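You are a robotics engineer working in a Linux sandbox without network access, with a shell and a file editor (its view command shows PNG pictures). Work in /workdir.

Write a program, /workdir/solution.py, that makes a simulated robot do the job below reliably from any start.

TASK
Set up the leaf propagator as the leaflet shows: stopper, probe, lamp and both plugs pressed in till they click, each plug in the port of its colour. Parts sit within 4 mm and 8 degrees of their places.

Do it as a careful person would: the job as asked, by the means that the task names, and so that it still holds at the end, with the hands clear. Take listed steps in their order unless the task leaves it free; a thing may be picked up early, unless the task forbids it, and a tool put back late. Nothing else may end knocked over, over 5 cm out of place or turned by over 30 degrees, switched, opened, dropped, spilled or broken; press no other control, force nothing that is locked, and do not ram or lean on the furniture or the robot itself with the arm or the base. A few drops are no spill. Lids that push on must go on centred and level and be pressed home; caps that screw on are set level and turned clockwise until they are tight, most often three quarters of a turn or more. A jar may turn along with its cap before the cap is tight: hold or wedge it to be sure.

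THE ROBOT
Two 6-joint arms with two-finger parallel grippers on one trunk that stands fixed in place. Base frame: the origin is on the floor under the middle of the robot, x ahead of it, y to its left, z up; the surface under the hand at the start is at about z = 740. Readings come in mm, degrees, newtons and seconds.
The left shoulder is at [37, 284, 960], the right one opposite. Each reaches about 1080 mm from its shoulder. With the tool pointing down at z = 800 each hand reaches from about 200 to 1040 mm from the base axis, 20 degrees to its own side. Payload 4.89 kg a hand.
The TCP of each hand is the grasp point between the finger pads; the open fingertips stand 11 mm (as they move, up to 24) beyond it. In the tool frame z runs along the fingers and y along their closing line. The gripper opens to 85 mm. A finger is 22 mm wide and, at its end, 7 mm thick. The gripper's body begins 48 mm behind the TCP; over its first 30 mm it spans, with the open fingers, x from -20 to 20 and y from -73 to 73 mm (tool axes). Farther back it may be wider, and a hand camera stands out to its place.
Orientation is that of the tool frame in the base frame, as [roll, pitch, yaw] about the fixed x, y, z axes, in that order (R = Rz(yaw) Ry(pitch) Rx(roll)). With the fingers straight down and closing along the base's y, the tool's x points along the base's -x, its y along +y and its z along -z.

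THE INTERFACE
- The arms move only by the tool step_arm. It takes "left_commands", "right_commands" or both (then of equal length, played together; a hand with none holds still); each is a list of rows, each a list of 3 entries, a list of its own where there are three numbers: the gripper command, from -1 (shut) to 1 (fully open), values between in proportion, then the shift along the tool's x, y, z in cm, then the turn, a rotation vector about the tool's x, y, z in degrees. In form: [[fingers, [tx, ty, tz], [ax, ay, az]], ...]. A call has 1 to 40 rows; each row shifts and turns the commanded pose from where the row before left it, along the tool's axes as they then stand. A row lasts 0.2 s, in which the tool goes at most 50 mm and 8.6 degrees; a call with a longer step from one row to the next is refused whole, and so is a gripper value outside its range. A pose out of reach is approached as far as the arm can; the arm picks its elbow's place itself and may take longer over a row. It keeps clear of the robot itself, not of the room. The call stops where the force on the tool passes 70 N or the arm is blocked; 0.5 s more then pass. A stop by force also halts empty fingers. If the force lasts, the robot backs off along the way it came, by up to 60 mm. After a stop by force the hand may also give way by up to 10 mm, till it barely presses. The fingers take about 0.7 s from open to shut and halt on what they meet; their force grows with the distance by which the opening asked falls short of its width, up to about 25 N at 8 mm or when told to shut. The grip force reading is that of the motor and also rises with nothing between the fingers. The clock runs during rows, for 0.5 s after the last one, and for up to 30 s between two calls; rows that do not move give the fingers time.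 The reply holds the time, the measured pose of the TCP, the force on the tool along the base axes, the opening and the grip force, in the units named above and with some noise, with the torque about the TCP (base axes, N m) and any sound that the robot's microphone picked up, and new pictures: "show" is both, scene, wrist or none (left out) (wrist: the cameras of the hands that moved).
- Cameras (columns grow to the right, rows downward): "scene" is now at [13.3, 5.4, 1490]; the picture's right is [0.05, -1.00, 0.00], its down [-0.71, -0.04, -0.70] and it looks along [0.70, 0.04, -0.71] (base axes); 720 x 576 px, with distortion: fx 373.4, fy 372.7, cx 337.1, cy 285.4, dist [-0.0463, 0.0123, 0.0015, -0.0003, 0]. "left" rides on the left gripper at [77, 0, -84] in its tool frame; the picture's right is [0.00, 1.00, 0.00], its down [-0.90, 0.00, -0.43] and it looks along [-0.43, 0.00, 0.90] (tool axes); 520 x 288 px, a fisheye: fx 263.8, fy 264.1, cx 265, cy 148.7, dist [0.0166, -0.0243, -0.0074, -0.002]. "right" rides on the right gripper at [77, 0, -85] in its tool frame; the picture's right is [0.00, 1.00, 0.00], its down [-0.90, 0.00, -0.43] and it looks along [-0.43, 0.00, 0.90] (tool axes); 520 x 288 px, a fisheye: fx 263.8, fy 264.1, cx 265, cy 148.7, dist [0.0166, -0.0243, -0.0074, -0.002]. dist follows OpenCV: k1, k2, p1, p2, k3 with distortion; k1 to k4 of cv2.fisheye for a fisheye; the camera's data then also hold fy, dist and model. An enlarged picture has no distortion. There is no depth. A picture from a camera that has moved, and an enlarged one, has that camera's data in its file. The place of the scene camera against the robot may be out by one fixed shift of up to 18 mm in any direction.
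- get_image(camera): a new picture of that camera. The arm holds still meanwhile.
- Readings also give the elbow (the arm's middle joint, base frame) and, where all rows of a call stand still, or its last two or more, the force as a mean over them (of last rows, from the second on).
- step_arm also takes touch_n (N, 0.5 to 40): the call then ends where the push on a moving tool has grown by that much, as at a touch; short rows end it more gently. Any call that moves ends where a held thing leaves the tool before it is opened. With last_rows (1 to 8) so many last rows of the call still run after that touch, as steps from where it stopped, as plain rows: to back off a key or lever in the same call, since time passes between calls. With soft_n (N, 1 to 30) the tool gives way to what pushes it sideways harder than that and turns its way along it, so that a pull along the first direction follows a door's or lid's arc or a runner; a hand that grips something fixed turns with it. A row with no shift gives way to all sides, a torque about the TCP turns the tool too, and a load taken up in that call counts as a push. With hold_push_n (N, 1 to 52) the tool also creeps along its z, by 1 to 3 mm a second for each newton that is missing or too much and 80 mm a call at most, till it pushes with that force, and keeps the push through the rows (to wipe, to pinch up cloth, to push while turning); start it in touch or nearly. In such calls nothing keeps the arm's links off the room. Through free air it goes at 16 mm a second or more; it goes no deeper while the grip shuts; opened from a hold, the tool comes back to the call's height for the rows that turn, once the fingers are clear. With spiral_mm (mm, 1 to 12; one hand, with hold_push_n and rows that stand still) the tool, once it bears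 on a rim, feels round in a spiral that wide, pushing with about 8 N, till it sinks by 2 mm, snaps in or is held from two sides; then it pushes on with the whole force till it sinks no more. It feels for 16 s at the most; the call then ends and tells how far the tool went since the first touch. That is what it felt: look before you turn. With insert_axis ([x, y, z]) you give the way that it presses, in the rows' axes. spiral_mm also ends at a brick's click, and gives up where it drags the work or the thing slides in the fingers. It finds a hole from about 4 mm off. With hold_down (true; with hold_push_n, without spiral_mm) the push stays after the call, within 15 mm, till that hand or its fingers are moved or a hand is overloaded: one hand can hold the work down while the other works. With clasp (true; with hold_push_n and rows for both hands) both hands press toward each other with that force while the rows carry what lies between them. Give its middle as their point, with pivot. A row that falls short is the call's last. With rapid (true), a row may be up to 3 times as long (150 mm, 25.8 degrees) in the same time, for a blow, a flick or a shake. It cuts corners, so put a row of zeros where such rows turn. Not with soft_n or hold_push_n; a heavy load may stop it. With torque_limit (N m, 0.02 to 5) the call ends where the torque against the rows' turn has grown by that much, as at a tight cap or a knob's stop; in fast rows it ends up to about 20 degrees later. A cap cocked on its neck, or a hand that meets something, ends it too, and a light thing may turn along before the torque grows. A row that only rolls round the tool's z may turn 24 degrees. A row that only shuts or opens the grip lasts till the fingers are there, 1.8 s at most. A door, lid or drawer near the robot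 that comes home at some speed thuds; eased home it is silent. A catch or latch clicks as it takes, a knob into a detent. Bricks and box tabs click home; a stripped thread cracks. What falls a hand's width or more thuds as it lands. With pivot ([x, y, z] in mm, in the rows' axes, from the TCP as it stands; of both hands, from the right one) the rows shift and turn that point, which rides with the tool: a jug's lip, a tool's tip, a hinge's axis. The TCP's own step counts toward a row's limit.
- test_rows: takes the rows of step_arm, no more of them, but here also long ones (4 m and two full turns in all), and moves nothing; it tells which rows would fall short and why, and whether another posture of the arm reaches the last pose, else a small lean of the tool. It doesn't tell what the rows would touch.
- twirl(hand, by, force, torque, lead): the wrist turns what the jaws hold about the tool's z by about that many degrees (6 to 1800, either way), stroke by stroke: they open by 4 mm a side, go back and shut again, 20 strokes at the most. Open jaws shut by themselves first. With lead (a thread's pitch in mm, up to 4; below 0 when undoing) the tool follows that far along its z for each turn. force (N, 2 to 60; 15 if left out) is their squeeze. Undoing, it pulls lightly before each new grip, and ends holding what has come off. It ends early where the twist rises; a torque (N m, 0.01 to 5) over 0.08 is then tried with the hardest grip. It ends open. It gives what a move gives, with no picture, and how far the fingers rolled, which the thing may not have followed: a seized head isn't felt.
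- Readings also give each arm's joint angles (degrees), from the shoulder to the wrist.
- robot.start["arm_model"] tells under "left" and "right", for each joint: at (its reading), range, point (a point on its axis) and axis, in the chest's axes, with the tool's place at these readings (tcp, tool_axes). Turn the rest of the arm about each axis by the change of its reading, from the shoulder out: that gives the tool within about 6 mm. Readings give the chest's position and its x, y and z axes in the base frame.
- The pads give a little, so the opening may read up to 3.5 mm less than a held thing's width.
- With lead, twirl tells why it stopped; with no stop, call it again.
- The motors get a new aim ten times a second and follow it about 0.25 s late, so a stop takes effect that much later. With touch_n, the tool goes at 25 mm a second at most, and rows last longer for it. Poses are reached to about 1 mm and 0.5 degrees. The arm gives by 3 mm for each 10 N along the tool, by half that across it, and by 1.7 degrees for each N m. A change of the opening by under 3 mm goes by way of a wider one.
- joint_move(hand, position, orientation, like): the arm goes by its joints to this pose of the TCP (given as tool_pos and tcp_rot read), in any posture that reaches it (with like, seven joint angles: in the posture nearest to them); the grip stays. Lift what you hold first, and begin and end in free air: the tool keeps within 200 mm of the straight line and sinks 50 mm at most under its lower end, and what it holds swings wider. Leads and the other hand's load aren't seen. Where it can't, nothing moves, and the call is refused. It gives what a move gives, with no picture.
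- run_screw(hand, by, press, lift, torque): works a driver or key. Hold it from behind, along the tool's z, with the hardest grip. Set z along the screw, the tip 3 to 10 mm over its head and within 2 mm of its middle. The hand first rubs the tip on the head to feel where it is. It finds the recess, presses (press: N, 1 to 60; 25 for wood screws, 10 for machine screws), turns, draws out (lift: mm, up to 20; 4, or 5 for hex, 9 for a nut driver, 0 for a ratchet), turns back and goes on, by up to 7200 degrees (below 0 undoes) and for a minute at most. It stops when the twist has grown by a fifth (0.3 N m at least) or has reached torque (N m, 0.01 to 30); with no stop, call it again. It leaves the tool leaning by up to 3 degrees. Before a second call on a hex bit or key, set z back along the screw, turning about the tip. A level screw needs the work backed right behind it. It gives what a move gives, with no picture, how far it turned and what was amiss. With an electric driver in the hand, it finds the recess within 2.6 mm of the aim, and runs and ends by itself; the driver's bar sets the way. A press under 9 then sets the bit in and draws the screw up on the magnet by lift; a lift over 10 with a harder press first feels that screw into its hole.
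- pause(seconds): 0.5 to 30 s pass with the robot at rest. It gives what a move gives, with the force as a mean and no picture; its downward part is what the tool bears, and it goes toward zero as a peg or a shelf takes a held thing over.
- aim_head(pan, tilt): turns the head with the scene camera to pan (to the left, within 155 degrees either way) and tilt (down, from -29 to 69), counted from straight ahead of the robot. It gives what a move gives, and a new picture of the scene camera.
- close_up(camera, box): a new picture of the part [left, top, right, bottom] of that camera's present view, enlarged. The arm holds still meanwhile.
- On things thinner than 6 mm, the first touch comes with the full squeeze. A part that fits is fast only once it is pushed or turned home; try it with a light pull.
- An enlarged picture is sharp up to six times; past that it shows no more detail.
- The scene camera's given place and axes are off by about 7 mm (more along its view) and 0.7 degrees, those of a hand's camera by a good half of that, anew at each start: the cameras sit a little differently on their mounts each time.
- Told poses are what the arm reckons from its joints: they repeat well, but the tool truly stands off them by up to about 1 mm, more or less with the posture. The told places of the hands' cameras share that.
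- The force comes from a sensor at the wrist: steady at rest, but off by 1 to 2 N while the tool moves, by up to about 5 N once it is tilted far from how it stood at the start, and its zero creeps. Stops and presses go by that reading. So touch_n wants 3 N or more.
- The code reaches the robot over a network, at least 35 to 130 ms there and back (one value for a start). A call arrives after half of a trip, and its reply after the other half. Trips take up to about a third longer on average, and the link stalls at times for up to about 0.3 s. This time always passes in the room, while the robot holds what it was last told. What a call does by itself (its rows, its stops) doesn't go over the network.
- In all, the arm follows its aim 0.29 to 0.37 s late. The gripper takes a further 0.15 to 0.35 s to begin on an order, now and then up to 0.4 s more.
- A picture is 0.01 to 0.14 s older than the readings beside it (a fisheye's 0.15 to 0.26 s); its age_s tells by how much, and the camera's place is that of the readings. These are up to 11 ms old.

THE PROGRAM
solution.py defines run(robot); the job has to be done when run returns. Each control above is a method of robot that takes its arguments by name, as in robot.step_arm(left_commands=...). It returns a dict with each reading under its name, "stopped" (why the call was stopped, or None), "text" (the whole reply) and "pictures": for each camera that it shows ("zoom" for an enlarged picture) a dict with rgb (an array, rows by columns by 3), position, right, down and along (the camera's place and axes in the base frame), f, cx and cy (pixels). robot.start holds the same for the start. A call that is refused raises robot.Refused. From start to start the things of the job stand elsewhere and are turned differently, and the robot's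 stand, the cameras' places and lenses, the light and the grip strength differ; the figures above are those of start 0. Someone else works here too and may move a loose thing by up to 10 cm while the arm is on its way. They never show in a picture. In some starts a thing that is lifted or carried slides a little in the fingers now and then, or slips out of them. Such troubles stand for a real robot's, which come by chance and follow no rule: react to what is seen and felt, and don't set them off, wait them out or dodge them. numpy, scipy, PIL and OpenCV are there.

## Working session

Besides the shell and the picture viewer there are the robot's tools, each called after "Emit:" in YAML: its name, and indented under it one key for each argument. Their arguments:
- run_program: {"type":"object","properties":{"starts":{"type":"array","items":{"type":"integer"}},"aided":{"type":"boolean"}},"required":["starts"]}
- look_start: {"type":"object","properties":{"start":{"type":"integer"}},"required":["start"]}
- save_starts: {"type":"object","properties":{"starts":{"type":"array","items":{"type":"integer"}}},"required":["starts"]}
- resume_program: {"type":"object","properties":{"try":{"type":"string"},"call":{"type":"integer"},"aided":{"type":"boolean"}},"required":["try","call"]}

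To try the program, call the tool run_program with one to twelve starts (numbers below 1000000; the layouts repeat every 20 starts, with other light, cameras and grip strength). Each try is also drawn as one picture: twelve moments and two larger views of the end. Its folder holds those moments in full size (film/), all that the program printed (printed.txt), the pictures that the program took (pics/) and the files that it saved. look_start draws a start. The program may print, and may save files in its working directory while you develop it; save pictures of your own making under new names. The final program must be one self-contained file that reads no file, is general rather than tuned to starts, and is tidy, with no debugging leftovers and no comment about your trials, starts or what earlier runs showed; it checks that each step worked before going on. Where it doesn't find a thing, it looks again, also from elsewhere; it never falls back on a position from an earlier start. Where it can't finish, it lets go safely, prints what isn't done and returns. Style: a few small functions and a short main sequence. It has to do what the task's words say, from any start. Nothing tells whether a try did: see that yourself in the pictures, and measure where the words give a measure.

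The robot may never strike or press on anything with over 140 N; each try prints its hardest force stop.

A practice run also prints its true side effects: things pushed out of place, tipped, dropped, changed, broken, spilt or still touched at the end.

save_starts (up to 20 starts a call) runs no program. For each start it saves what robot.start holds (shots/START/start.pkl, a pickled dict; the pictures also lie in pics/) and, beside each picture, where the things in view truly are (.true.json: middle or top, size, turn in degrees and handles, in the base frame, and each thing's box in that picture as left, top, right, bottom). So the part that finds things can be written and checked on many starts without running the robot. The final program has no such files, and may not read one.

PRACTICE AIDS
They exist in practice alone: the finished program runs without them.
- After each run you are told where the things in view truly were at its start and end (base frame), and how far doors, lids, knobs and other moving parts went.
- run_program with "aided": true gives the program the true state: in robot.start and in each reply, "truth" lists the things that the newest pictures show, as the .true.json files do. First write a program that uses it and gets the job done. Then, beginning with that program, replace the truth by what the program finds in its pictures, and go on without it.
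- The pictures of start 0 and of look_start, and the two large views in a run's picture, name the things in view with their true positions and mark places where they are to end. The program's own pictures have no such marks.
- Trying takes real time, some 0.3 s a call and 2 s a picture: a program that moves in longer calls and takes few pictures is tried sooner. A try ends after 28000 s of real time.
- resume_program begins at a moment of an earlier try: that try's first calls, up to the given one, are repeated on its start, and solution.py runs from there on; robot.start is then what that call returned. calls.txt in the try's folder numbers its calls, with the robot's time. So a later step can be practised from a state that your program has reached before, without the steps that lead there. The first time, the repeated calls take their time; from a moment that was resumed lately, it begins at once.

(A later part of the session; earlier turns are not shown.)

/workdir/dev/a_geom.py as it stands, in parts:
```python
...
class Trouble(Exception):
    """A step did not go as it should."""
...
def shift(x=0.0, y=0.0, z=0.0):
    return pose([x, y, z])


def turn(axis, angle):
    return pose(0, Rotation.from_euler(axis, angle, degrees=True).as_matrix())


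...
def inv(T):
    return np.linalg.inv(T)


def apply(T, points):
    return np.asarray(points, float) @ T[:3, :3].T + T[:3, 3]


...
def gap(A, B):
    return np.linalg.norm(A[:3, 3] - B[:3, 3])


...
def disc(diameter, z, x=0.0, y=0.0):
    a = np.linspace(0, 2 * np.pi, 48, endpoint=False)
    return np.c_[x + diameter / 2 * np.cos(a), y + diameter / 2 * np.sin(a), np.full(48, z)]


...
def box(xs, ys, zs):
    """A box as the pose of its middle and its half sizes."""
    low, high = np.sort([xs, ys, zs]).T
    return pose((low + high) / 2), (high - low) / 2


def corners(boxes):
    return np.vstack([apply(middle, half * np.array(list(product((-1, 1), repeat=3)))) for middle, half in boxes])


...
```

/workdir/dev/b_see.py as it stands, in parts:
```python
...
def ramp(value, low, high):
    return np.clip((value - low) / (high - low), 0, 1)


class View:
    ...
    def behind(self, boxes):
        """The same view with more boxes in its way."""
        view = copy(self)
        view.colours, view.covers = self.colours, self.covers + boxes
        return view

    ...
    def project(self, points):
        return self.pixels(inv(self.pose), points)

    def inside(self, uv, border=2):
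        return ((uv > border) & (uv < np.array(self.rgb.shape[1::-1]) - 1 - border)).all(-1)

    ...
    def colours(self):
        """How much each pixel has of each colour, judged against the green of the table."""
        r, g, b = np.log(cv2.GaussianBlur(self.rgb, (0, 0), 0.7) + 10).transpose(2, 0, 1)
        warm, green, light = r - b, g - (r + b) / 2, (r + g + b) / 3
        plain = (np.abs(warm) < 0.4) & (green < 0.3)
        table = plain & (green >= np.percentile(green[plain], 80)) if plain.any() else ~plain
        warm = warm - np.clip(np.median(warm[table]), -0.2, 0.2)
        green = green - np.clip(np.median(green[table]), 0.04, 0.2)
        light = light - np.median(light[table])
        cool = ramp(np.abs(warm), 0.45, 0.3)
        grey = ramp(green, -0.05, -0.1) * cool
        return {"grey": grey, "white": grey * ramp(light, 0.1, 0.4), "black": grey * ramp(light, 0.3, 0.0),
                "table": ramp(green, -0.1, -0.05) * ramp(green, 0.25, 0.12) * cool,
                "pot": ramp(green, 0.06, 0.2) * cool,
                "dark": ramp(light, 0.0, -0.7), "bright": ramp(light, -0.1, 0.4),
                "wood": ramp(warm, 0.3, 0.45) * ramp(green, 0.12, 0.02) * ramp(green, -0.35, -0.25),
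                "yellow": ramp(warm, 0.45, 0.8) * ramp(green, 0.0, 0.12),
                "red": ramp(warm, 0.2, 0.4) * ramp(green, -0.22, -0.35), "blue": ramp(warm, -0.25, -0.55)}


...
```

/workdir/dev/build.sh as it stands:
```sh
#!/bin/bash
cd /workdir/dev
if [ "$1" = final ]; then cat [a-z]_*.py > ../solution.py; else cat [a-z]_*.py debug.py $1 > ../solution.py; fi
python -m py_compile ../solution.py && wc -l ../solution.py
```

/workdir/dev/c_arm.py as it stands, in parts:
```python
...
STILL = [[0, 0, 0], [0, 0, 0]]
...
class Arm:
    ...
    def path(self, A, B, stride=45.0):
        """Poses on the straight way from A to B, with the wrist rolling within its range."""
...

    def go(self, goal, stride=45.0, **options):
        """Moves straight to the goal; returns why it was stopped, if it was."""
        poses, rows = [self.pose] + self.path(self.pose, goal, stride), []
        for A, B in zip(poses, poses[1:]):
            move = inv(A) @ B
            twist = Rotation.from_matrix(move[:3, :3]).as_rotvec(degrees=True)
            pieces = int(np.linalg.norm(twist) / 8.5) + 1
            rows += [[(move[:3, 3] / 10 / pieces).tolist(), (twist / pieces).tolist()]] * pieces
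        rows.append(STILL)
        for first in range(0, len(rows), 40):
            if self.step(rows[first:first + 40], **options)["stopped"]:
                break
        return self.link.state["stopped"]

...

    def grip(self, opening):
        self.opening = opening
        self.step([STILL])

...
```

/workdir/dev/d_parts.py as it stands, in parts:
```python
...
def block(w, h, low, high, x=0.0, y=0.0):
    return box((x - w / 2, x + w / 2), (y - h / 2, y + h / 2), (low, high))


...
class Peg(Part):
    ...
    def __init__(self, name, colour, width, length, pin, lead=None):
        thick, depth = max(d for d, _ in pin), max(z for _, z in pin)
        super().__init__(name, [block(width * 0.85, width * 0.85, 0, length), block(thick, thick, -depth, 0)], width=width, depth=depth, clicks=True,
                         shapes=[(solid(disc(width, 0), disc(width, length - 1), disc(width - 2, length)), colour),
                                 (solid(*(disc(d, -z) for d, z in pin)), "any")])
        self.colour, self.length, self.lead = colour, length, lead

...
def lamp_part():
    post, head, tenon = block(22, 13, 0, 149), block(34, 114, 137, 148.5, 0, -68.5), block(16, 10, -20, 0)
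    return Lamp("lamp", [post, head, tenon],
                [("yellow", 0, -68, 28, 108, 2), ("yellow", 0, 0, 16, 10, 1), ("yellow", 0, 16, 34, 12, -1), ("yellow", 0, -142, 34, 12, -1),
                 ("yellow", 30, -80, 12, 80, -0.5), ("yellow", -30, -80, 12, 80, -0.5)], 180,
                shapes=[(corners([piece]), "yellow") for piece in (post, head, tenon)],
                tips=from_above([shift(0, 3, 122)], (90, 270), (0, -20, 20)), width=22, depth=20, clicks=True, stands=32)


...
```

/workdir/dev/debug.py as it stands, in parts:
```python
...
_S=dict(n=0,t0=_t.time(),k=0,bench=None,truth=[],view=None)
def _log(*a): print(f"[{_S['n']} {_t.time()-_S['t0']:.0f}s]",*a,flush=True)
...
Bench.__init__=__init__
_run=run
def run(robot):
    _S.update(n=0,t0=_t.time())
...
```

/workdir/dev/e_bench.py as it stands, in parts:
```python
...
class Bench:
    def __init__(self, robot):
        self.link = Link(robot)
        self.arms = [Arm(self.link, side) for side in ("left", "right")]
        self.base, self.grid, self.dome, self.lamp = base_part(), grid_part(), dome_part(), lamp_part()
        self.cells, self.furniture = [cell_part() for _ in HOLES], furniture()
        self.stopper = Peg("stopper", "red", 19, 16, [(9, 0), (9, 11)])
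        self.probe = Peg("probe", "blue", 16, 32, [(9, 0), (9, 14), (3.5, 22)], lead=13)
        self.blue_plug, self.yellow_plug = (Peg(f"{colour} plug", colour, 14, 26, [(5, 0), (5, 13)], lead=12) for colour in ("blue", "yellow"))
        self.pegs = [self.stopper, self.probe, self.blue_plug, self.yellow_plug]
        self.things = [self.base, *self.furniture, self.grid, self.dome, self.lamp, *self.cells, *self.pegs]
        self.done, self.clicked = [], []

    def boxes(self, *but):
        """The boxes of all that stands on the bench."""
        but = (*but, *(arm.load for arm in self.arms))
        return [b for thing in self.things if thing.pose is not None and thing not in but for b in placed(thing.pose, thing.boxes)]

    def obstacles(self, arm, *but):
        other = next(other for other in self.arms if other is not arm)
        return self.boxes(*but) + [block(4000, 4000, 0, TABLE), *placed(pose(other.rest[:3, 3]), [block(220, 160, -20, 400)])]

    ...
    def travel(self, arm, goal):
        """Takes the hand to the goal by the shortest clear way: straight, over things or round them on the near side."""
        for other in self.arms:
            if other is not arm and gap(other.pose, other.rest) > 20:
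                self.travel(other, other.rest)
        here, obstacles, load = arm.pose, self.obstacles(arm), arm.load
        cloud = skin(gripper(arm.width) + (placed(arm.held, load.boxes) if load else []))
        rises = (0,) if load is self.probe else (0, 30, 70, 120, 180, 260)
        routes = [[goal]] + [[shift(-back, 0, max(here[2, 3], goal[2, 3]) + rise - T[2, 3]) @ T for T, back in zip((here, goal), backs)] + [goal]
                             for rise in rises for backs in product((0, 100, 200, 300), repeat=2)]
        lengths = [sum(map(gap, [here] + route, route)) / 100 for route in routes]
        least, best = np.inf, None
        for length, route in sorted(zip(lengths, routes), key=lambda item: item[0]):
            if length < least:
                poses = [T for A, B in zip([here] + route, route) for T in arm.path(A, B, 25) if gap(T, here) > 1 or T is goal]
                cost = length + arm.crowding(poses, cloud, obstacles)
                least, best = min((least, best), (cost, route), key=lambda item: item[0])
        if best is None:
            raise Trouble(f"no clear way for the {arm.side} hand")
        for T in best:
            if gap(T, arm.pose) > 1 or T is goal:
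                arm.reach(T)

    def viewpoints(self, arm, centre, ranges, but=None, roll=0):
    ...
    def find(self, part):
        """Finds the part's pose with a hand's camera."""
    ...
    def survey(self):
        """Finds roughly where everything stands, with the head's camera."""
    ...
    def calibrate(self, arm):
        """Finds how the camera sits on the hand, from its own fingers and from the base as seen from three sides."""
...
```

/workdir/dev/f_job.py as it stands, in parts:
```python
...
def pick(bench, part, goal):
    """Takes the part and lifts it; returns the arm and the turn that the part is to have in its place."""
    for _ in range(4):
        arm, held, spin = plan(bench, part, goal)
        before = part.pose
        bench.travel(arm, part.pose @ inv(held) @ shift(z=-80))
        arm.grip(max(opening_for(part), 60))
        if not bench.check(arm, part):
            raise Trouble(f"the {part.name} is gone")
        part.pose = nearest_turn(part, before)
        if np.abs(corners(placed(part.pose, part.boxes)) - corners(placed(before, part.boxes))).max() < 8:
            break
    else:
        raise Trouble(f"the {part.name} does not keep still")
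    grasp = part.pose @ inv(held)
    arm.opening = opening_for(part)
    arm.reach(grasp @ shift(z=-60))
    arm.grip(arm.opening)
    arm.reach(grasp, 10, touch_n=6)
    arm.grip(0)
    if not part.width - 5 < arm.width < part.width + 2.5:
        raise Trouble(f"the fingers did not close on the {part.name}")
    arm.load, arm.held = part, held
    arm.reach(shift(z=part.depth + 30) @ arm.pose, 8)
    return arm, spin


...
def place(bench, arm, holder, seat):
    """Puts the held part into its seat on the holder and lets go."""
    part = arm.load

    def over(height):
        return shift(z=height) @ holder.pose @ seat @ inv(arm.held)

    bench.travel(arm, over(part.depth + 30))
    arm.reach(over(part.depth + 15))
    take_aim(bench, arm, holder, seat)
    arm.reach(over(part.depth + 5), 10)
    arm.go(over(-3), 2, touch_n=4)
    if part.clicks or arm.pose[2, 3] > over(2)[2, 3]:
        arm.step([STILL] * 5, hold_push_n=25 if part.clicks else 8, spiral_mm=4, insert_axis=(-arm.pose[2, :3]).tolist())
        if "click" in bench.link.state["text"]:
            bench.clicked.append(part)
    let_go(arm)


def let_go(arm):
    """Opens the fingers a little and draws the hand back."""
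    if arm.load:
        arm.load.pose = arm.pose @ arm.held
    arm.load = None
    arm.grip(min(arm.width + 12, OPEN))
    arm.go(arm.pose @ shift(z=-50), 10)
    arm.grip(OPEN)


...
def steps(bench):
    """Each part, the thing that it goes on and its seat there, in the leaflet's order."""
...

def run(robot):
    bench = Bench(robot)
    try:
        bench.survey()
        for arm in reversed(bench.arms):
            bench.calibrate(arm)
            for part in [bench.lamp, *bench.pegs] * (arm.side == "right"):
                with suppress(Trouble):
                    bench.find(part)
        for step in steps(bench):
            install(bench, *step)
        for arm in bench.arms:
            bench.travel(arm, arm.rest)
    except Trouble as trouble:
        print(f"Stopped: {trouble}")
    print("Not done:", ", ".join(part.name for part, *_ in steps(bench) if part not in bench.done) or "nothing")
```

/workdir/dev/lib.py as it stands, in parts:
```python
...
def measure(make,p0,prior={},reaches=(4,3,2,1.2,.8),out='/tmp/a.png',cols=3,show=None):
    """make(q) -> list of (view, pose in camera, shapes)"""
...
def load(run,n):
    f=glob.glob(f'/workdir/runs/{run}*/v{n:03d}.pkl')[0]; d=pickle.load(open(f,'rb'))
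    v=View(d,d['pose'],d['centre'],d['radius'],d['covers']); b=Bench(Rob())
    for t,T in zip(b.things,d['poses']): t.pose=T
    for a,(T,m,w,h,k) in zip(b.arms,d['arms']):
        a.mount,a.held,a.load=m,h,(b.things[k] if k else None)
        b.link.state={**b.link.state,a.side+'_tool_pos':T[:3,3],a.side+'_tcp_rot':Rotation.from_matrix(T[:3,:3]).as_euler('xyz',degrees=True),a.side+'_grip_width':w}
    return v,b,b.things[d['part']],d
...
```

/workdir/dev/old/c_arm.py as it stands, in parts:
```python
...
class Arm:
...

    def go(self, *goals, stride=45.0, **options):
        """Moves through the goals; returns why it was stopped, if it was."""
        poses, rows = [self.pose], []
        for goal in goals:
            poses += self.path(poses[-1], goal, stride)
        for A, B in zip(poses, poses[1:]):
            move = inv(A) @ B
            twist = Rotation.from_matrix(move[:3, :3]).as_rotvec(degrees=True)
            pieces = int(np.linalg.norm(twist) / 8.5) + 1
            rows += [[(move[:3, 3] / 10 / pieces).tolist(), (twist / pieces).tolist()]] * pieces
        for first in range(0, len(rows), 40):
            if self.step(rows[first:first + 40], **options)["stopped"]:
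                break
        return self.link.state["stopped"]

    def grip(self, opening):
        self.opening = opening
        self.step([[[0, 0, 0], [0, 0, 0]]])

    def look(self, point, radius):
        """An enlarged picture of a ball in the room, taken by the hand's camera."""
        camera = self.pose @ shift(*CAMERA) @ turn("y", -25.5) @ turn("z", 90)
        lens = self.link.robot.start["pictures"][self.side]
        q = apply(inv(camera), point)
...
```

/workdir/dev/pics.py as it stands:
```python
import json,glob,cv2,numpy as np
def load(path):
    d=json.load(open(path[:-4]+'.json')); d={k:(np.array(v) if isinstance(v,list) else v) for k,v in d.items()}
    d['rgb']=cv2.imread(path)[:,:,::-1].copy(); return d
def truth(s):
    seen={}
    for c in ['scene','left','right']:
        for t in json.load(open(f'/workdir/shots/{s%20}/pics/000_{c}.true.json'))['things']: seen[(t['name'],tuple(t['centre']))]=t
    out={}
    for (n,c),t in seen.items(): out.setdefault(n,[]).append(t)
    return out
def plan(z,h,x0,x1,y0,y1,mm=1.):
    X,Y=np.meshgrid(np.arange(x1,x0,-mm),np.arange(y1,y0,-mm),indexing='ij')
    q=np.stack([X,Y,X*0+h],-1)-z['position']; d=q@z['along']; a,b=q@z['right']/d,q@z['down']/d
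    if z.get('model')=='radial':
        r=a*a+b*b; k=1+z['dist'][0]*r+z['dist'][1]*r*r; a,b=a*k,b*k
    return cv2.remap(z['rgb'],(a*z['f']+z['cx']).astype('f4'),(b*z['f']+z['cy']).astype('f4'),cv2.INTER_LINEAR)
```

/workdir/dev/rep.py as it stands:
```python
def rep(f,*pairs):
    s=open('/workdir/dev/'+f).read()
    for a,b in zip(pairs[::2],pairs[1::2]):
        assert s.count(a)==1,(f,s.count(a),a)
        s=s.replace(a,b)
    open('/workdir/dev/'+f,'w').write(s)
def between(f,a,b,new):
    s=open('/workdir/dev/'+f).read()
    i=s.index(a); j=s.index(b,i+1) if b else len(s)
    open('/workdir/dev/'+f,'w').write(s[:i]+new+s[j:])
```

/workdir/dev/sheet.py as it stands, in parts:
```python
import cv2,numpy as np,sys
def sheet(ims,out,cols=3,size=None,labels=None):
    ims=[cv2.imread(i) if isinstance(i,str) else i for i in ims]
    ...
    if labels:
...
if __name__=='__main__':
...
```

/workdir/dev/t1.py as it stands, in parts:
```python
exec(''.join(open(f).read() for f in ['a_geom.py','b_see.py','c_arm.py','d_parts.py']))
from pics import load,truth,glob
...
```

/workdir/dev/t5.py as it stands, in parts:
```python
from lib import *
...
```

```bash
cd /workdir/dev; cat > t7.py <<'E'
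from lib import *
def feats(v):
    r, g, b = np.log(cv2.GaussianBlur(v.rgb, (0, 0), 0.7) + 10).transpose(2, 0, 1)
    warm, green, light = r - b, g - (r + b) / 2, (r + g + b) / 3
    plain = (np.abs(warm) < 0.4) & (green < 0.3)
    table = plain & (green >= np.percentile(green[plain], 80)) if plain.any() else ~plain
    warm = warm - np.clip(np.median(warm[table]), -0.2, 0.2)
    green = green - np.clip(np.median(green[table]), 0.04, 0.2)
    light = light - np.median(light[table])
    return np.dstack([warm,green,light])
if __name__=='__main__':
  for n in (24,44,61,93,95,122):
    v,b,p,d=load('011',n); F=feats(v)
    T=shift(732,-151.5,772)@turn('z',-94)@turn('x',2.2)
    P=apply(T,[[0,y,148.5] for y in (0,-30,-70,-110)]+[[11,0,60],[-11,0,60],[0,6,60],[0,-6,60]])
    P=np.r_[P,[[720,-300,772],[710,-250,772],[730,-190,772]]]
    uv=v.project(P); ok=v.inside(uv)
    print(n)
    for u,o,q in zip(uv,ok,P):
        if o: print('  ',q.round(),v.rgb[int(u[1]),int(u[0])],F[int(u[1]),int(u[0])])
E
python t7.py
```

```text
24
   [ 726. -151.  920.] [193. 152.  58.] [1.03 0.17 0.36]
   [ 696. -149.  919.] [204. 162.  70.] [0.91 0.12 0.45]
   [ 657. -146.  918.] [218. 175.  92.] [0.74 0.05 0.57]
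   [ 617. -143.  916.] [223. 180.  95.] [0.72 0.04 0.61]
   [ 729. -162.  832.] [126. 103.  68.] [ 0.49 -0.06  0.12]
   [ 730. -140.  832.] [207. 164.  74.] [0.88 0.11 0.48]
   [ 736. -152.  832.] [132. 106.  58.] [0.69 0.02 0.12]
   [ 724. -151.  832.] [126.  99.  46.] [0.85 0.09 0.02]
   [ 720. -300.  772.] [116.  82.  51.] [ 0.67 -0.1  -0.03]
   [ 710. -250.  772.] [108.  76.  50.] [ 0.61 -0.13 -0.08]
   [ 730. -190.  772.] [112.  82.  58.] [ 0.51 -0.14  0.  ]
44
   [ 726. -151.  920.] [187. 148.  57.] [1.02 0.18 0.35]
   [ 696. -149.  919.] [197. 157.  68.] [0.91 0.13 0.43]
   [ 657. -146.  918.] [208. 166.  84.] [0.77 0.06 0.54]
   [ 617. -143.  916.] [217. 176.  94.] [0.72 0.05 0.6 ]
   [ 729. -162.  832.] [91. 74. 52.] [ 0.38 -0.09 -0.02]
   [ 730. -140.  832.] [201. 160.  72.] [0.88 0.11 0.46]
   [ 736. -152.  832.] [127. 101.  53.] [0.74 0.04 0.07]
   [ 724. -151.  832.] [123.  96.  45.] [ 0.85  0.09 -0.  ]
   [ 710. -250.  772.] [103.  72.  47.] [ 0.61 -0.13 -0.1 ]
   [ 730. -190.  772.] [107.  78.  55.] [ 0.52 -0.14 -0.02]
61
   [ 726. -151.  920.] [190. 149.  56.] [1.04 0.18 0.35]
   [ 696. -149.  919.] [198. 157.  68.] [0.93 0.13 0.42]
   [ 657. -146.  918.] [215. 174.  90.] [0.76 0.06 0.56]
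   [ 617. -143.  916.] [225. 184. 103.] [0.67 0.03 0.64]
   [ 729. -162.  832.] [116.  98.  76.] [ 0.33 -0.1   0.15]
   [ 730. -140.  832.] [204. 163.  74.] [0.89 0.12 0.45]
   [ 736. -152.  832.] [120.  91.  15.] [ 1.55  0.41 -0.26]
   [ 724. -151.  832.] [126.  95.  16.] [ 1.61  0.43 -0.25]
   [ 710. -250.  772.] [109.  76.  51.] [ 0.62 -0.13 -0.08]
   [ 730. -190.  772.] [108.  80.  56.] [ 0.52 -0.13 -0.02]
93
   [ 726. -151.  920.] [174. 136.  36.] [1.33 0.3  0.13]
   [ 696. -149.  919.] [180. 139.  37.] [1.35 0.3  0.16]
   [ 657. -146.  918.] [186. 144.  38.] [1.35 0.31 0.19]
   [ 617. -143.  916.] [189. 146.  38.] [1.36 0.31 0.2 ]
   [ 729. -162.  832.] [230. 190. 105.] [0.72 0.04 0.61]
   [ 730. -140.  832.] [185. 149.  61.] [0.96 0.15 0.31]
   [ 736. -152.  832.] [113.  85.  15.] [ 1.52  0.38 -0.34]
   [ 724. -151.  832.] [114.  85.  16.] [ 1.53  0.37 -0.34]
   [ 720. -300.  772.] [106.  74.  45.] [ 0.69 -0.11 -0.14]
   [ 710. -250.  772.] [96. 65. 41.] [ 0.68 -0.13 -0.24]
   [ 730. -190.  772.] [189. 147.  43.] [1.28 0.28 0.22]
95
   [ 726. -151.  920.] [172. 133.  34.] [1.34 0.3  0.28]
   [ 696. -149.  919.] [182. 141.  39.] [1.32 0.29 0.33]
   [ 657. -146.  918.] [183. 142.  38.] [1.33 0.3  0.34]
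   [ 617. -143.  916.] [188. 146.  39.] [1.33 0.3  0.37]
   [ 729. -162.  832.] [235. 196. 113.] [0.65 0.02 0.81]
   [ 730. -140.  832.] [185. 148.  56.] [1.02 0.17 0.46]
   [ 736. -152.  832.] [115.  87.  16.] [ 1.51  0.37 -0.16]
   [ 724. -151.  832.] [115.  87.  14.] [ 1.59  0.41 -0.19]
   [ 720. -300.  772.] [107.  74.  44.] [ 0.7  -0.11  0.02]
   [ 710. -250.  772.] [98. 66. 41.] [ 0.69 -0.13 -0.07]
   [ 730. -190.  772.] [186. 145.  41.] [1.29 0.28 0.37]
122
   [ 710. -250.  772.] [108.  81.  62.] [ 0.38 -0.13  0.61]
   [ 730. -190.  772.] [124.  99.  83.] [ 0.25 -0.14  0.82]
```

```bash
cd /workdir/dev; cat pics.py sheet.py; cat t4.py; ls ../shots/0 ../shots/0/pics; cat ../runs/010_start13/calls.txt | cut -c1-150 | head -30
```

```text
import json,glob,cv2,numpy as np
def load(path):
    d=json.load(open(path[:-4]+'.json')); d={k:(np.array(v) if isinstance(v,list) else v) for k,v in d.items()}
    d['rgb']=cv2.imread(path)[:,:,::-1].copy(); return d
def truth(s):
    seen={}
    for c in ['scene','left','right']:
        for t in json.load(open(f'/workdir/shots/{s%20}/pics/000_{c}.true.json'))['things']: seen[(t['name'],tuple(t['centre']))]=t
    out={}
    for (n,c),t in seen.items(): out.setdefault(n,[]).append(t)
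    return out
def plan(z,h,x0,x1,y0,y1,mm=1.):
    X,Y=np.meshgrid(np.arange(x1,x0,-mm),np.arange(y1,y0,-mm),indexing='ij')
    q=np.stack([X,Y,X*0+h],-1)-z['position']; d=q@z['along']; a,b=q@z['right']/d,q@z['down']/d
    if z.get('model')=='radial':
        r=a*a+b*b; k=1+z['dist'][0]*r+z['dist'][1]*r*r; a,b=a*k,b*k
    return cv2.remap(z['rgb'],(a*z['f']+z['cx']).astype('f4'),(b*z['f']+z['cy']).astype('f4'),cv2.INTER_LINEAR)
import cv2,numpy as np,sys
def sheet(ims,out,cols=3,size=None,labels=None):
    ims=[cv2.imread(i) if isinstance(i,str) else i for i in ims]
    if size: ims=[cv2.resize(i,(size,int(size*i.shape[0]/i.shape[1])),interpolation=cv2.INTER_AREA) for i in ims]
    h=max(i.shape[0] for i in ims); w=max(i.shape[1] for i in ims)
    ims=[cv2.copyMakeBorder(i,0,h-i.shape[0],0,w-i.shape[1],0) for i in ims]
    if labels:
        for i,l in zip(ims,labels): cv2.putText(i,str(l),(4,16),0,0.55,(0,255,255),2)
    while len(ims)%cols: ims.append(np.zeros_like(ims[0]))
    cv2.imwrite(out,np.vstack([np.hstack(ims[k:k+cols]) for k in range(0,len(ims),cols)]))
if __name__=='__main__':
    sheet(sys.argv[4:],sys.argv[1],int(sys.argv[2]),int(sys.argv[3]) or None,[a.split('/')[-1][:-4] for a in sys.argv[4:]])
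from lib import *
import time
def zooms(s):
    if s<10:
        return [pics.load(f) for f in sorted(glob.glob(f'../runs/006_start{s}/pics/*zoom.png'))[:3]]
    l=pickle.load(open(f'../runs/010_start{32 if s==12 else s}/log.pkl','rb')); return [l[k] for k in('left','mid','right')]
NAMES={'grid':'cell grid','cell':'leaf cutting cell','dome':'clear dome','lamp':'grow lamp','stopper':'vent stopper','probe':'blue probe','base':'propagator base'}
class Rob:
    def __init__(s,k): s.start=pickle.load(open(f'../shots/{k}/start.pkl','rb'))
for s in map(int,sys.argv[1:]):
    b=Bench(Rob(s)); ds=zooms(s); tr=pics.truth(s)
    b.overview=lambda:[View(d,pose(d['position'],np.array([d[k] for k in('right','down','along')]).T),*ball) for d,ball in zip(ds,OVERVIEW)]
    for a in b.arms: a.reach=lambda T:None
    t=time.time(); b.survey(); t=time.time()-t
    c=tr['propagator base'][0]['centre'] if 'propagator base' in tr else [749,-15]
    out=f'{s} {t:.0f}s base off {b.base.pose[:2,3]-c[:2]}'
    b.correct_head(shift(c[0],c[1],740)@turn('z',-90))
    for p in b.things[1:]:
        if p.pose is None: out+=f' {p.name}:NONE'; continue
        if 'edge' in p.name: out+=f' {p.name} {(p.pose[:2,3]-c[:2])[int(p.name[0]=="r")]:.0f}/{heading(p.pose[:,0]):.0f}'; continue
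        ts=tr.get(NAMES.get(p.name,p.name))
        if ts:
            e=min(np.linalg.norm(p.middle[:2]-t['centre'][:2]) for t in ts); out+=f' {p.name} {e:.0f}'
    print(out,flush=True)
../shots/0:
pics
start.pkl

../shots/0/pics:
000_left.json
000_left.png
000_left.true.json
000_right.json
000_right.png
000_right.true.json
000_scene.json
000_scene.png
000_scene.true.json
1 1.8 s step_arm
2 3.3 s step_arm
3 4.5 s aim_head
4 4.6 s close_up
5 4.8 s close_up
6 4.9 s close_up
7 9.2 s step_arm
8 10.3 s pause
9 10.5 s close_up
10 13.6 s step_arm
11 14.7 s pause
12 14.8 s close_up
13 18.2 s step_arm
14 19.3 s pause
15 19.4 s close_up
16 22.6 s step_arm
17 26.6 s step_arm
18 27.7 s pause
19 27.8 s close_up
20 31.0 s step_arm
21 32.1 s pause
22 32.1 s close_up
23 35.5 s step_arm
24 36.6 s pause
25 36.7 s close_up
26 41.0 s step_arm
27 42.1 s pause
28 42.2 s close_up
29 44.2 s step_arm
```

```bash
cd /workdir/dev; python - <<'E'
from rep import *
rep('b_see.py','"yellow": ramp(warm, 0.45, 0.8) * ramp(green, 0.0, 0.12),','"yellow": ramp(warm, 0.4, 0.6) * ramp(green + light / 10, -0.05, 0.03),')
E
cat > t6.py <<'E'
from lib import *
vs=[]
for n in (24,44,61,95,93,73):
    v,b,p,d=load('011',n); vs.append(v.behind(b.boxes(p)))
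def make(q):
    T=shift(q.x,q.y,772)@turn('z',q.yaw)@turn('x',q.lean)@turn('y',q.side)
    post=corners([box((-q.pw/2,q.pw/2),(-q.pt/2,q.pt/2),(0,q.ph))]); head=corners([box((-q.hw/2,q.hw/2),(q.h0,q.h1),(q.z0,q.z1))])
    return [(v,inv(v.pose)@T,[(post,'yellow'),(head,'yellow')]) for v in vs]
measure(make,dict(x=732,y=-151.5,yaw=-94,lean=2.2,side=0,pw=22,pt=13,ph=149,hw=34,h0=-125.5,h1=-11.5,z0=137,z1=148.5),cols=3)
E
python t6.py; python - <<'E'
import cv2
im=cv2.imread('/tmp/a.png'); print(im.shape)
E
```

```text
{'x': 731.23, 'y': -150.78, 'yaw': -94.19, 'lean': 2.35, 'side': -0.03, 'pw': 21.22, 'pt': 13.93, 'ph': 149.76, 'hw': 32.63, 'h0': -124.36, 'h1': -9.59, 'z0': 136.61, 'z1': 149.69} med 0.3
(1040, 1560, 3)
```

View /tmp/a.png

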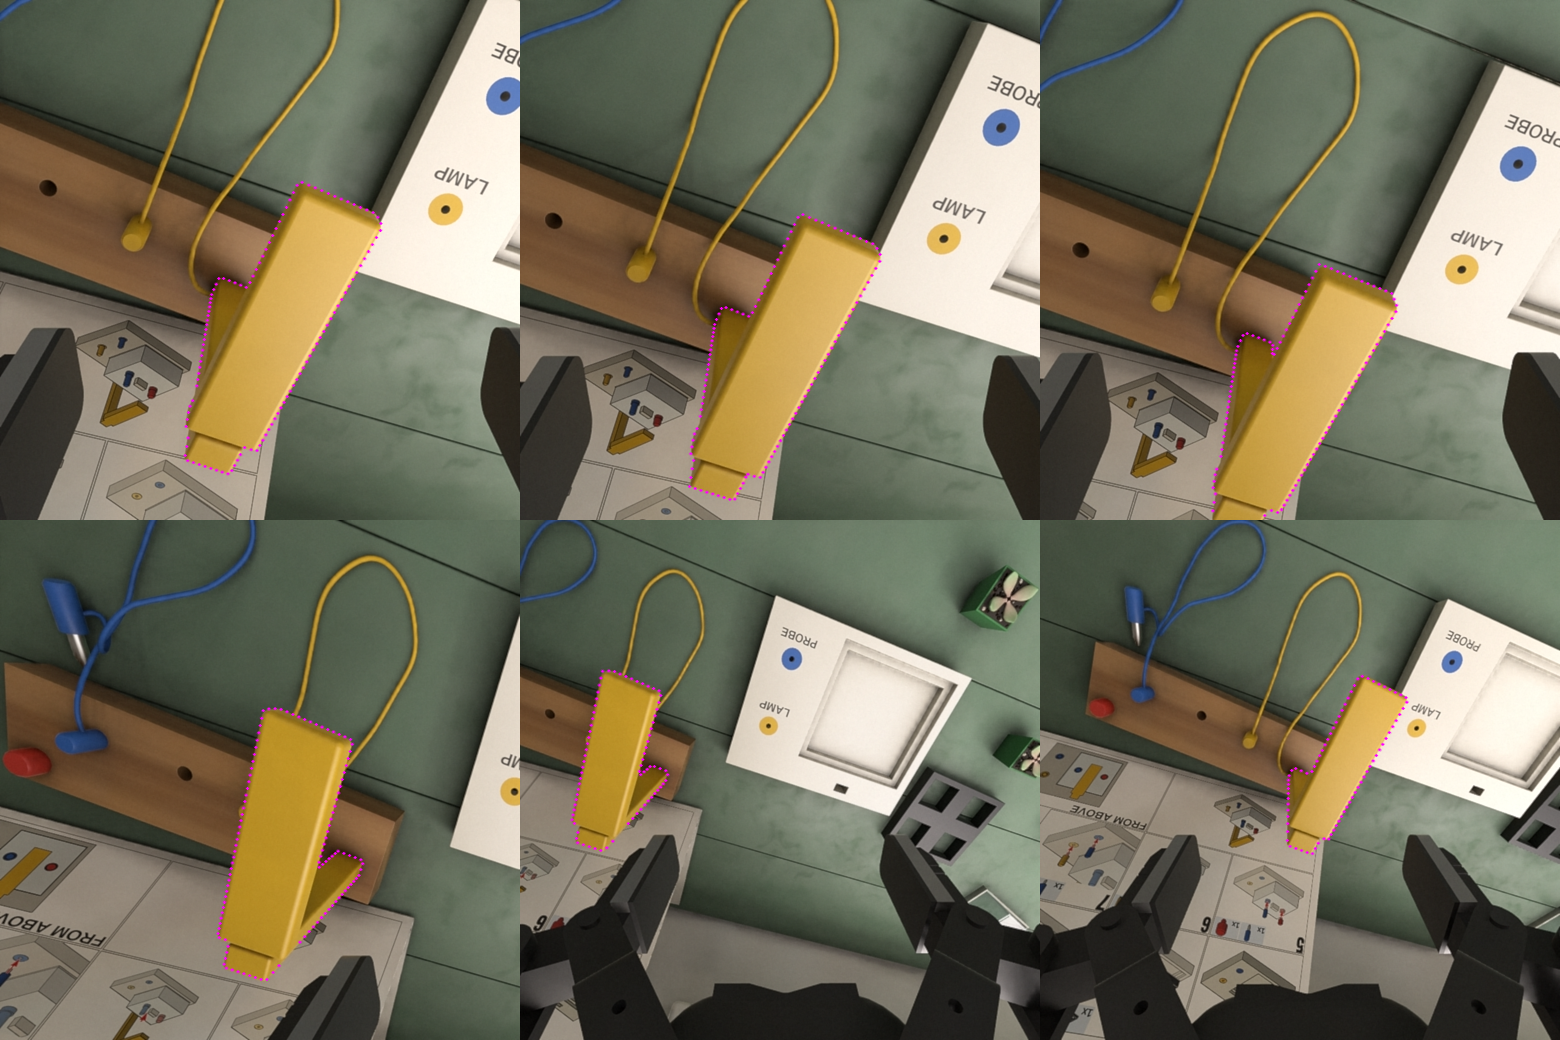

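```bash
cd /workdir/dev; python - <<'E'
from rep import *
rep('d_parts.py','block(22, 13, 0, 149), block(34, 114, 137, 148.5, 0, -68.5), block(16, 10, -20, 0)','block(21.4, 14, 0, 149.7), block(32.8, 116, 136.6, 149.6, 0, -66.3), block(16, 10, -20, 0)')
between('c_arm.py','    def go(self','    def grip(', '''    def go(self, *goals, stride=45.0, **options):
        """Moves straight from goal to goal; returns why it was stopped, if it was."""
        poses, rows = [self.pose], []
        for goal in goals:
            poses += self.path(poses[-1], goal, stride)
        for A, B in zip(poses, poses[1:]):
            move = inv(A) @ B
            twist = Rotation.from_matrix(move[:3, :3]).as_rotvec(degrees=True)
            pieces = int(np.linalg.norm(twist) / 8.5) + 1
            rows += [[(move[:3, 3] / 10 / pieces).tolist(), (twist / pieces).tolist()]] * pieces
            rows += [STILL] * any(B is goal for goal in goals)
        for first in range(0, len(rows), 40):
            if self.step(rows[first:first + 40], **options)["stopped"]:
                break
        return self.link.state["stopped"]

    def reach(self, *goals, **options):
        """Moves straight from goal to goal and insists on getting to the last."""
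        stopped = self.go(*goals, **options)
        if stopped or gap(self.pose, goals[-1]) > 8:
            raise Trouble(f"the {self.side} hand fell short: {stopped}")

''')
rep('e_bench.py','''        for T in best:
            if gap(T, arm.pose) > 1 or T is goal:
                arm.reach(T)
''','''        arm.reach(*(T for before, T in zip([here] + best, best) if gap(T, before) > 1 or not np.allclose(T, before, atol=0.02) or T is goal),
                  stride=25 if load else 45)
''','''        here, obstacles, load = arm.pose, self.obstacles(arm), arm.load
''','''        here, obstacles, load = arm.pose, self.obstacles(arm), arm.load
        if np.abs(here - goal)[:3, :3].max() < 0.02 and gap(here, goal) < 2:
            return
''')
rep('f_job.py','arm.reach(grasp, 10, touch_n=6)','arm.reach(grasp, stride=10, touch_n=6)','@ arm.pose, 8)','@ arm.pose, stride=8)','arm.reach(over(part.depth + 5), 10)','arm.reach(over(part.depth + 5), stride=10)','arm.go(over(-3), 2, touch_n=4)','arm.go(over(-3), stride=2, touch_n=4)','shift(z=-50), 10)','shift(z=-50), stride=10)')
s=open('debug.py').read()
s=s.replace('_run=run\n','''_inst=install
def install(bench,part,holder,seat):
    st=bench.link.robot.start
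    _p.dump(dict(n=_S['n'],poses=[t.pose for t in bench.things],mounts=[a.mount for a in bench.arms],corr=bench.link.correction,done=[bench.things.index(t) for t in bench.done],clicked=[bench.things.index(t) for t in bench.clicked],
      start={k:({c:{a:(np.shape(b) if a=='rgb' else b) for a,b in p.items()} for c,p in v.items()} if k=='pictures' else v) for k,v in st.items() if k!='truth'},state={k:v for k,v in bench.link.state.items() if k not in('truth','pictures')}),open(f"s{_S['n']:03d}_{part.name.replace(' ','')}.pkl",'wb'))
    _log('=== install',part.name); return _inst(bench,part,holder,seat)
_run=run
''')
open('debug.py','w').write(s)
E
cat > resume.sh <<'E'
#!/bin/bash
# resume.sh RUN N : builds a solution that goes on from the state dump at call N of that run
cd /workdir/dev
f=$(ls ../runs/$1*/s$(printf %03d $2)_*.pkl | head -1)
python - $f <<'P' > /tmp/hook.py
import sys,base64
print("import base64 as _b\n_R=_p.loads(_b.b64decode(%r))"%base64.b64encode(open(sys.argv[1],'rb').read()))
print('''
def _restore(self):
    for t,T in zip(self.things,_R['poses']): t.pose=T
    for a,m in zip(self.arms,_R['mounts']): a.mount=m
    self.link.correction=_R['corr']; self.done[:]=[self.things[k] for k in _R['done']]; self.clicked[:]=[self.things[k] for k in _R['clicked']]; _S['n']=_R['n']
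Bench.survey=_restore
get_ready=lambda bench:bench.survey()
_inst2=install
def install(bench,part,holder,seat):
    if part not in bench.done: _inst2(bench,part,holder,seat)
_run2=run
def run(robot):
    st=_R['start']; st['pictures']={c:{**p,'rgb':np.zeros(p['rgb'],'u1')} for c,p in st['pictures'].items()}
    robot.start={**st,**_R['state'],'pictures':st['pictures']}; _run2(robot)
''')
P
cat /tmp/hook.py $3 > /tmp/hook2.py; ./build.sh /tmp/hook2.py; echo $f
E
chmod +x resume.sh
python - <<'E'
import sys; sys.path.insert(0,'/workdir/dev')
from rep import *
between('f_job.py','def run(robot)',None,'''def get_ready(bench):
    """Surveys the bench, calibrates both hands' cameras and looks closely at what stands about the parts block."""
    bench.survey()
    for arm in bench.arms:
        bench.calibrate(arm)
    for part in [bench.lamp, *bench.pegs]:
        with suppress(Trouble):
            bench.find(part)


def run(robot):
    bench = Bench(robot)
    try:
        get_ready(bench)
        for step in steps(bench):
            install(bench, *step)
        for arm in bench.arms:
            bench.travel(arm, arm.rest)
    except Trouble as trouble:
        print(f"Stopped: {trouble}")
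    print("Not done:", ", ".join(part.name for part, *_ in steps(bench) if part not in bench.done) or "nothing")
''')
E
python t5.py; ./build.sh
```

```text
20 True [ 730.83 -151.02  772.11] yaw -94.2 tilt 2.3 0.95 1.0s
22 True [ 729.8  -149.87  771.91] yaw -94.1 tilt 1.9 0.87 1.3s
24 True [ 730.39 -151.04  772.2 ] yaw -94.2 tilt 2.1 0.94 0.9s
30 True [ 730.32 -150.76  772.38] yaw -94.1 tilt 2.1 0.94 0.9s
32 True [ 730.7  -150.71  771.89] yaw -94.2 tilt 2.2 0.92 1.3s
44 True [ 731.2  -150.59  771.94] yaw -94.2 tilt 2.4 0.94 0.9s
46 True [ 730.4  -148.88  771.77] yaw -94.1 tilt 2.2 0.87 1.3s
51 True [ 731.2  -150.84  772.15] yaw -94.2 tilt 2.3 0.95 0.9s
53 True [ 730.93 -150.96  772.06] yaw -94.1 tilt 2.2 0.93 1.0s
61 True [ 729.98 -150.79  770.93] yaw -94.1 tilt 1.9 0.93 0.7s
63 True [ 730.73 -150.88  771.63] yaw -94.1 tilt 2.2 0.95 1.3s
71 True [ 731.64 -150.85  772.41] yaw -94.4 tilt 2.8 0.89 1.0s
93 True [ 731.62 -151.23  772.3 ] yaw -94.2 tilt 2.5 0.84 1.3s
95 True [ 733.1  -151.69  771.84] yaw -94.0 tilt 3.0 0.88 1.0s
{'x': 726.67, 'y': -381.31, 'd0': 19.08, 'd': 18.49, 'l': 15.45, 'c': 1.33} med 0.45
{'x': 695.03, 'y': -338.96, 'd': 14.04, 'l': 25.92, 'c': 1.53} med 0.25
{'x': 704.11, 'y': -218.87, 'd': 14.01, 'l': 25.78, 'c': 1.53} med 0.24
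1068 ../solution.py
```

```bash
cd /workdir/dev; python - <<'E'
from rep import *
rep('d_parts.py','disc(width, length - 1), disc(width - 2, length)','disc(width, length - 1.5), disc(width - 3, length)')
rep('e_bench.py','"red", 19, 16,','"red", 18.8, 15.6,')
E
./build.sh
```

```text
1068 ../solution.py
```

Emit:
run_program:
  starts: [13]
  aided: true

```text
start 13: the program ran to its end; ended at 981 s after 622 calls; force stops 0; side effects: none; picture: runs/013_start13/film.png
truly, at the start (base frame, mm): cell grid middle [678.0, 230.0, 750.0], turned 176.0 degrees; leaf cutting cell middle [641.0, 423.0, 765.0], turned -16.0 degrees; leaf cutting cell middle [560.0, 265.0, 765.0], turned 88.0 degrees; leaf cutting cell middle [355.0, 359.0, 765.0], turned 168.0 degrees; leaf cutting cell middle [438.0, 130.0, 765.0], turned -7.0 degrees; clear dome middle [850.0, 413.0, 780.0], turned 69.0 degrees; vent stopper middle [726.0, -382.0, 774.0], turned -94.0 degrees; blue probe middle [629.0, -372.0, 748.0], turned -97.0 degrees; grow lamp middle [670.0, -147.0, 835.0], turned -94.0 degrees; yellow plug middle [704.0, -220.0, 779.0], turned -94.0 degrees; blue plug middle [695.0, -340.0, 779.0], turned -89.0 degrees; probe lead middle [590.0, -317.0, 757.0]; parts block middle [713.0, -263.0, 756.0], turned -94.0 degrees; propagator leaflet middle [883.0, -297.0, 873.0], turned -88.0 degrees; propagator base middle [598.0, 35.0, 755.0], turned -90.0 degrees; lamp lead middle [617.0, -186.0, 755.0]
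truly, at the end (base frame, mm): cell grid middle [585.0, 70.0, 762.0], turned -180.0 degrees; leaf cutting cell middle [641.0, 423.0, 765.0], turned -16.0 degrees; leaf cutting cell middle [624.0, 175.0, 758.0], turned 90.0 degrees; leaf cutting cell middle [616.0, 39.0, 777.0], turned 180.0 degrees; leaf cutting cell middle [554.0, 39.0, 777.0], turned 0.0 degrees; clear dome middle [850.0, 413.0, 780.0], turned 69.0 degrees; vent stopper middle [726.0, -382.0, 774.0], turned -94.0 degrees; blue probe middle [629.0, -372.0, 748.0], turned -97.0 degrees; grow lamp middle [670.0, -147.0, 835.0], turned -94.0 degrees; yellow plug middle [704.0, -220.0, 779.0], turned -94.0 degrees
s] see cell False 0.00 [348.7 635.5 740. ] yaw 87.2 tilt 0.0 true [641.0, 423.0, 765.0] yaw -16.0 tilt 0 err [-292.3  212.5   -1. ]
[613 1369s] left 13  [244.5 526.5 914.7] F [-0.1 -0.1  0.8] w 85.2 | left hand out of reach, approached as far as the arm can: row 6 (row 6: the arm would meet the robot's body; short by 6.0 mm and 1.0 degrees) left joints allow a turn about the tool's z of: [180.0, -170.0]
[614 1370s] left 7  [244.5 526.8 914.8] F [0.  0.  0.7] w 85.2 | left hand out of reach, approached as far as the arm can: row 1 (row 1: the arm would meet the robot's body; short by 17.0 mm and 3.0 degrees) left joints allow a turn about the tool's z of: [180.0, -170.0]
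[615 1372s] left 6  [244.5 526.8 914.8] F [-0.1  0.2  0.8] w 85.2 | left hand out of reach, approached as far as the arm can: row 1 (row 1: the arm would meet the robot's body; short by 25.0 mm and 4.0 degrees) left joints allow a turn about the tool's z of: [180.0, -170.0]
[616 1376s] left 15  [ 557.4  355.  1190.2] F [-1.2  0.2  0.6] w 85.2 | left joints allow a turn about the tool's z of: [160.0, -180.0]
[617 1381s] right 22  [209.5 374.4 968.3] F [-0.6  1.4 -1.4] w 85.2 | right hand out of reach, approached as far as the arm can: row 20 (row 20: the arm would meet the other arm; short by 36.0 mm and 2.0 degrees) right joints allow a turn about the tool's z of: [180.0, -160.0]
[618 1382s] right 5  [209.9 374.2 968.6] F [-0.3  1.5 -1.5] w 85.2 | right hand out of reach, approached as far as the arm can: row 1 (row 1: the arm would meet the other arm; short by 23.0 mm and 4.0 degrees) right joints allow a turn about the tool's z of: [180.0, -160.0]
[619 1383s] right 4  [209.9 374.2 968.6] F [-0.2  1.4 -1.2] w 85.2 | right hand out of reach, approached as far as the arm can: row 1 (row 1: the arm would meet the other arm; short by 40.0 mm and 7.0 degrees) right joints allow a turn about the tool's z of: [180.0, -160.0]
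cell: the cell is nowhere to be seen
[620 1384s] right 1  [209.9 374.2 968.6] F [-0.3  1.3 -1.2] w 85.2 | right joints allow a turn about the tool's z of: [180.0, -160.0]
[621 1386s] right 6  [ 209.9  374.2 1018.8] F [-0.8  1.4 -2. ] w 85.2 | right joints allow a turn about the tool's z of: [180.0, -160.0]
[622 1387s] right 1  [ 209.9  374.2 1018.6] F [-0.5  1.6 -1.9] w 85.2 | right joints allow a turn about the tool's z of: [180.0, -160.0]
Stopped: the cell could not be put in its place
Not done: cell, cell, dome, stopper, probe, lamp, blue plug, yellow plug
[622 1387s] end
```

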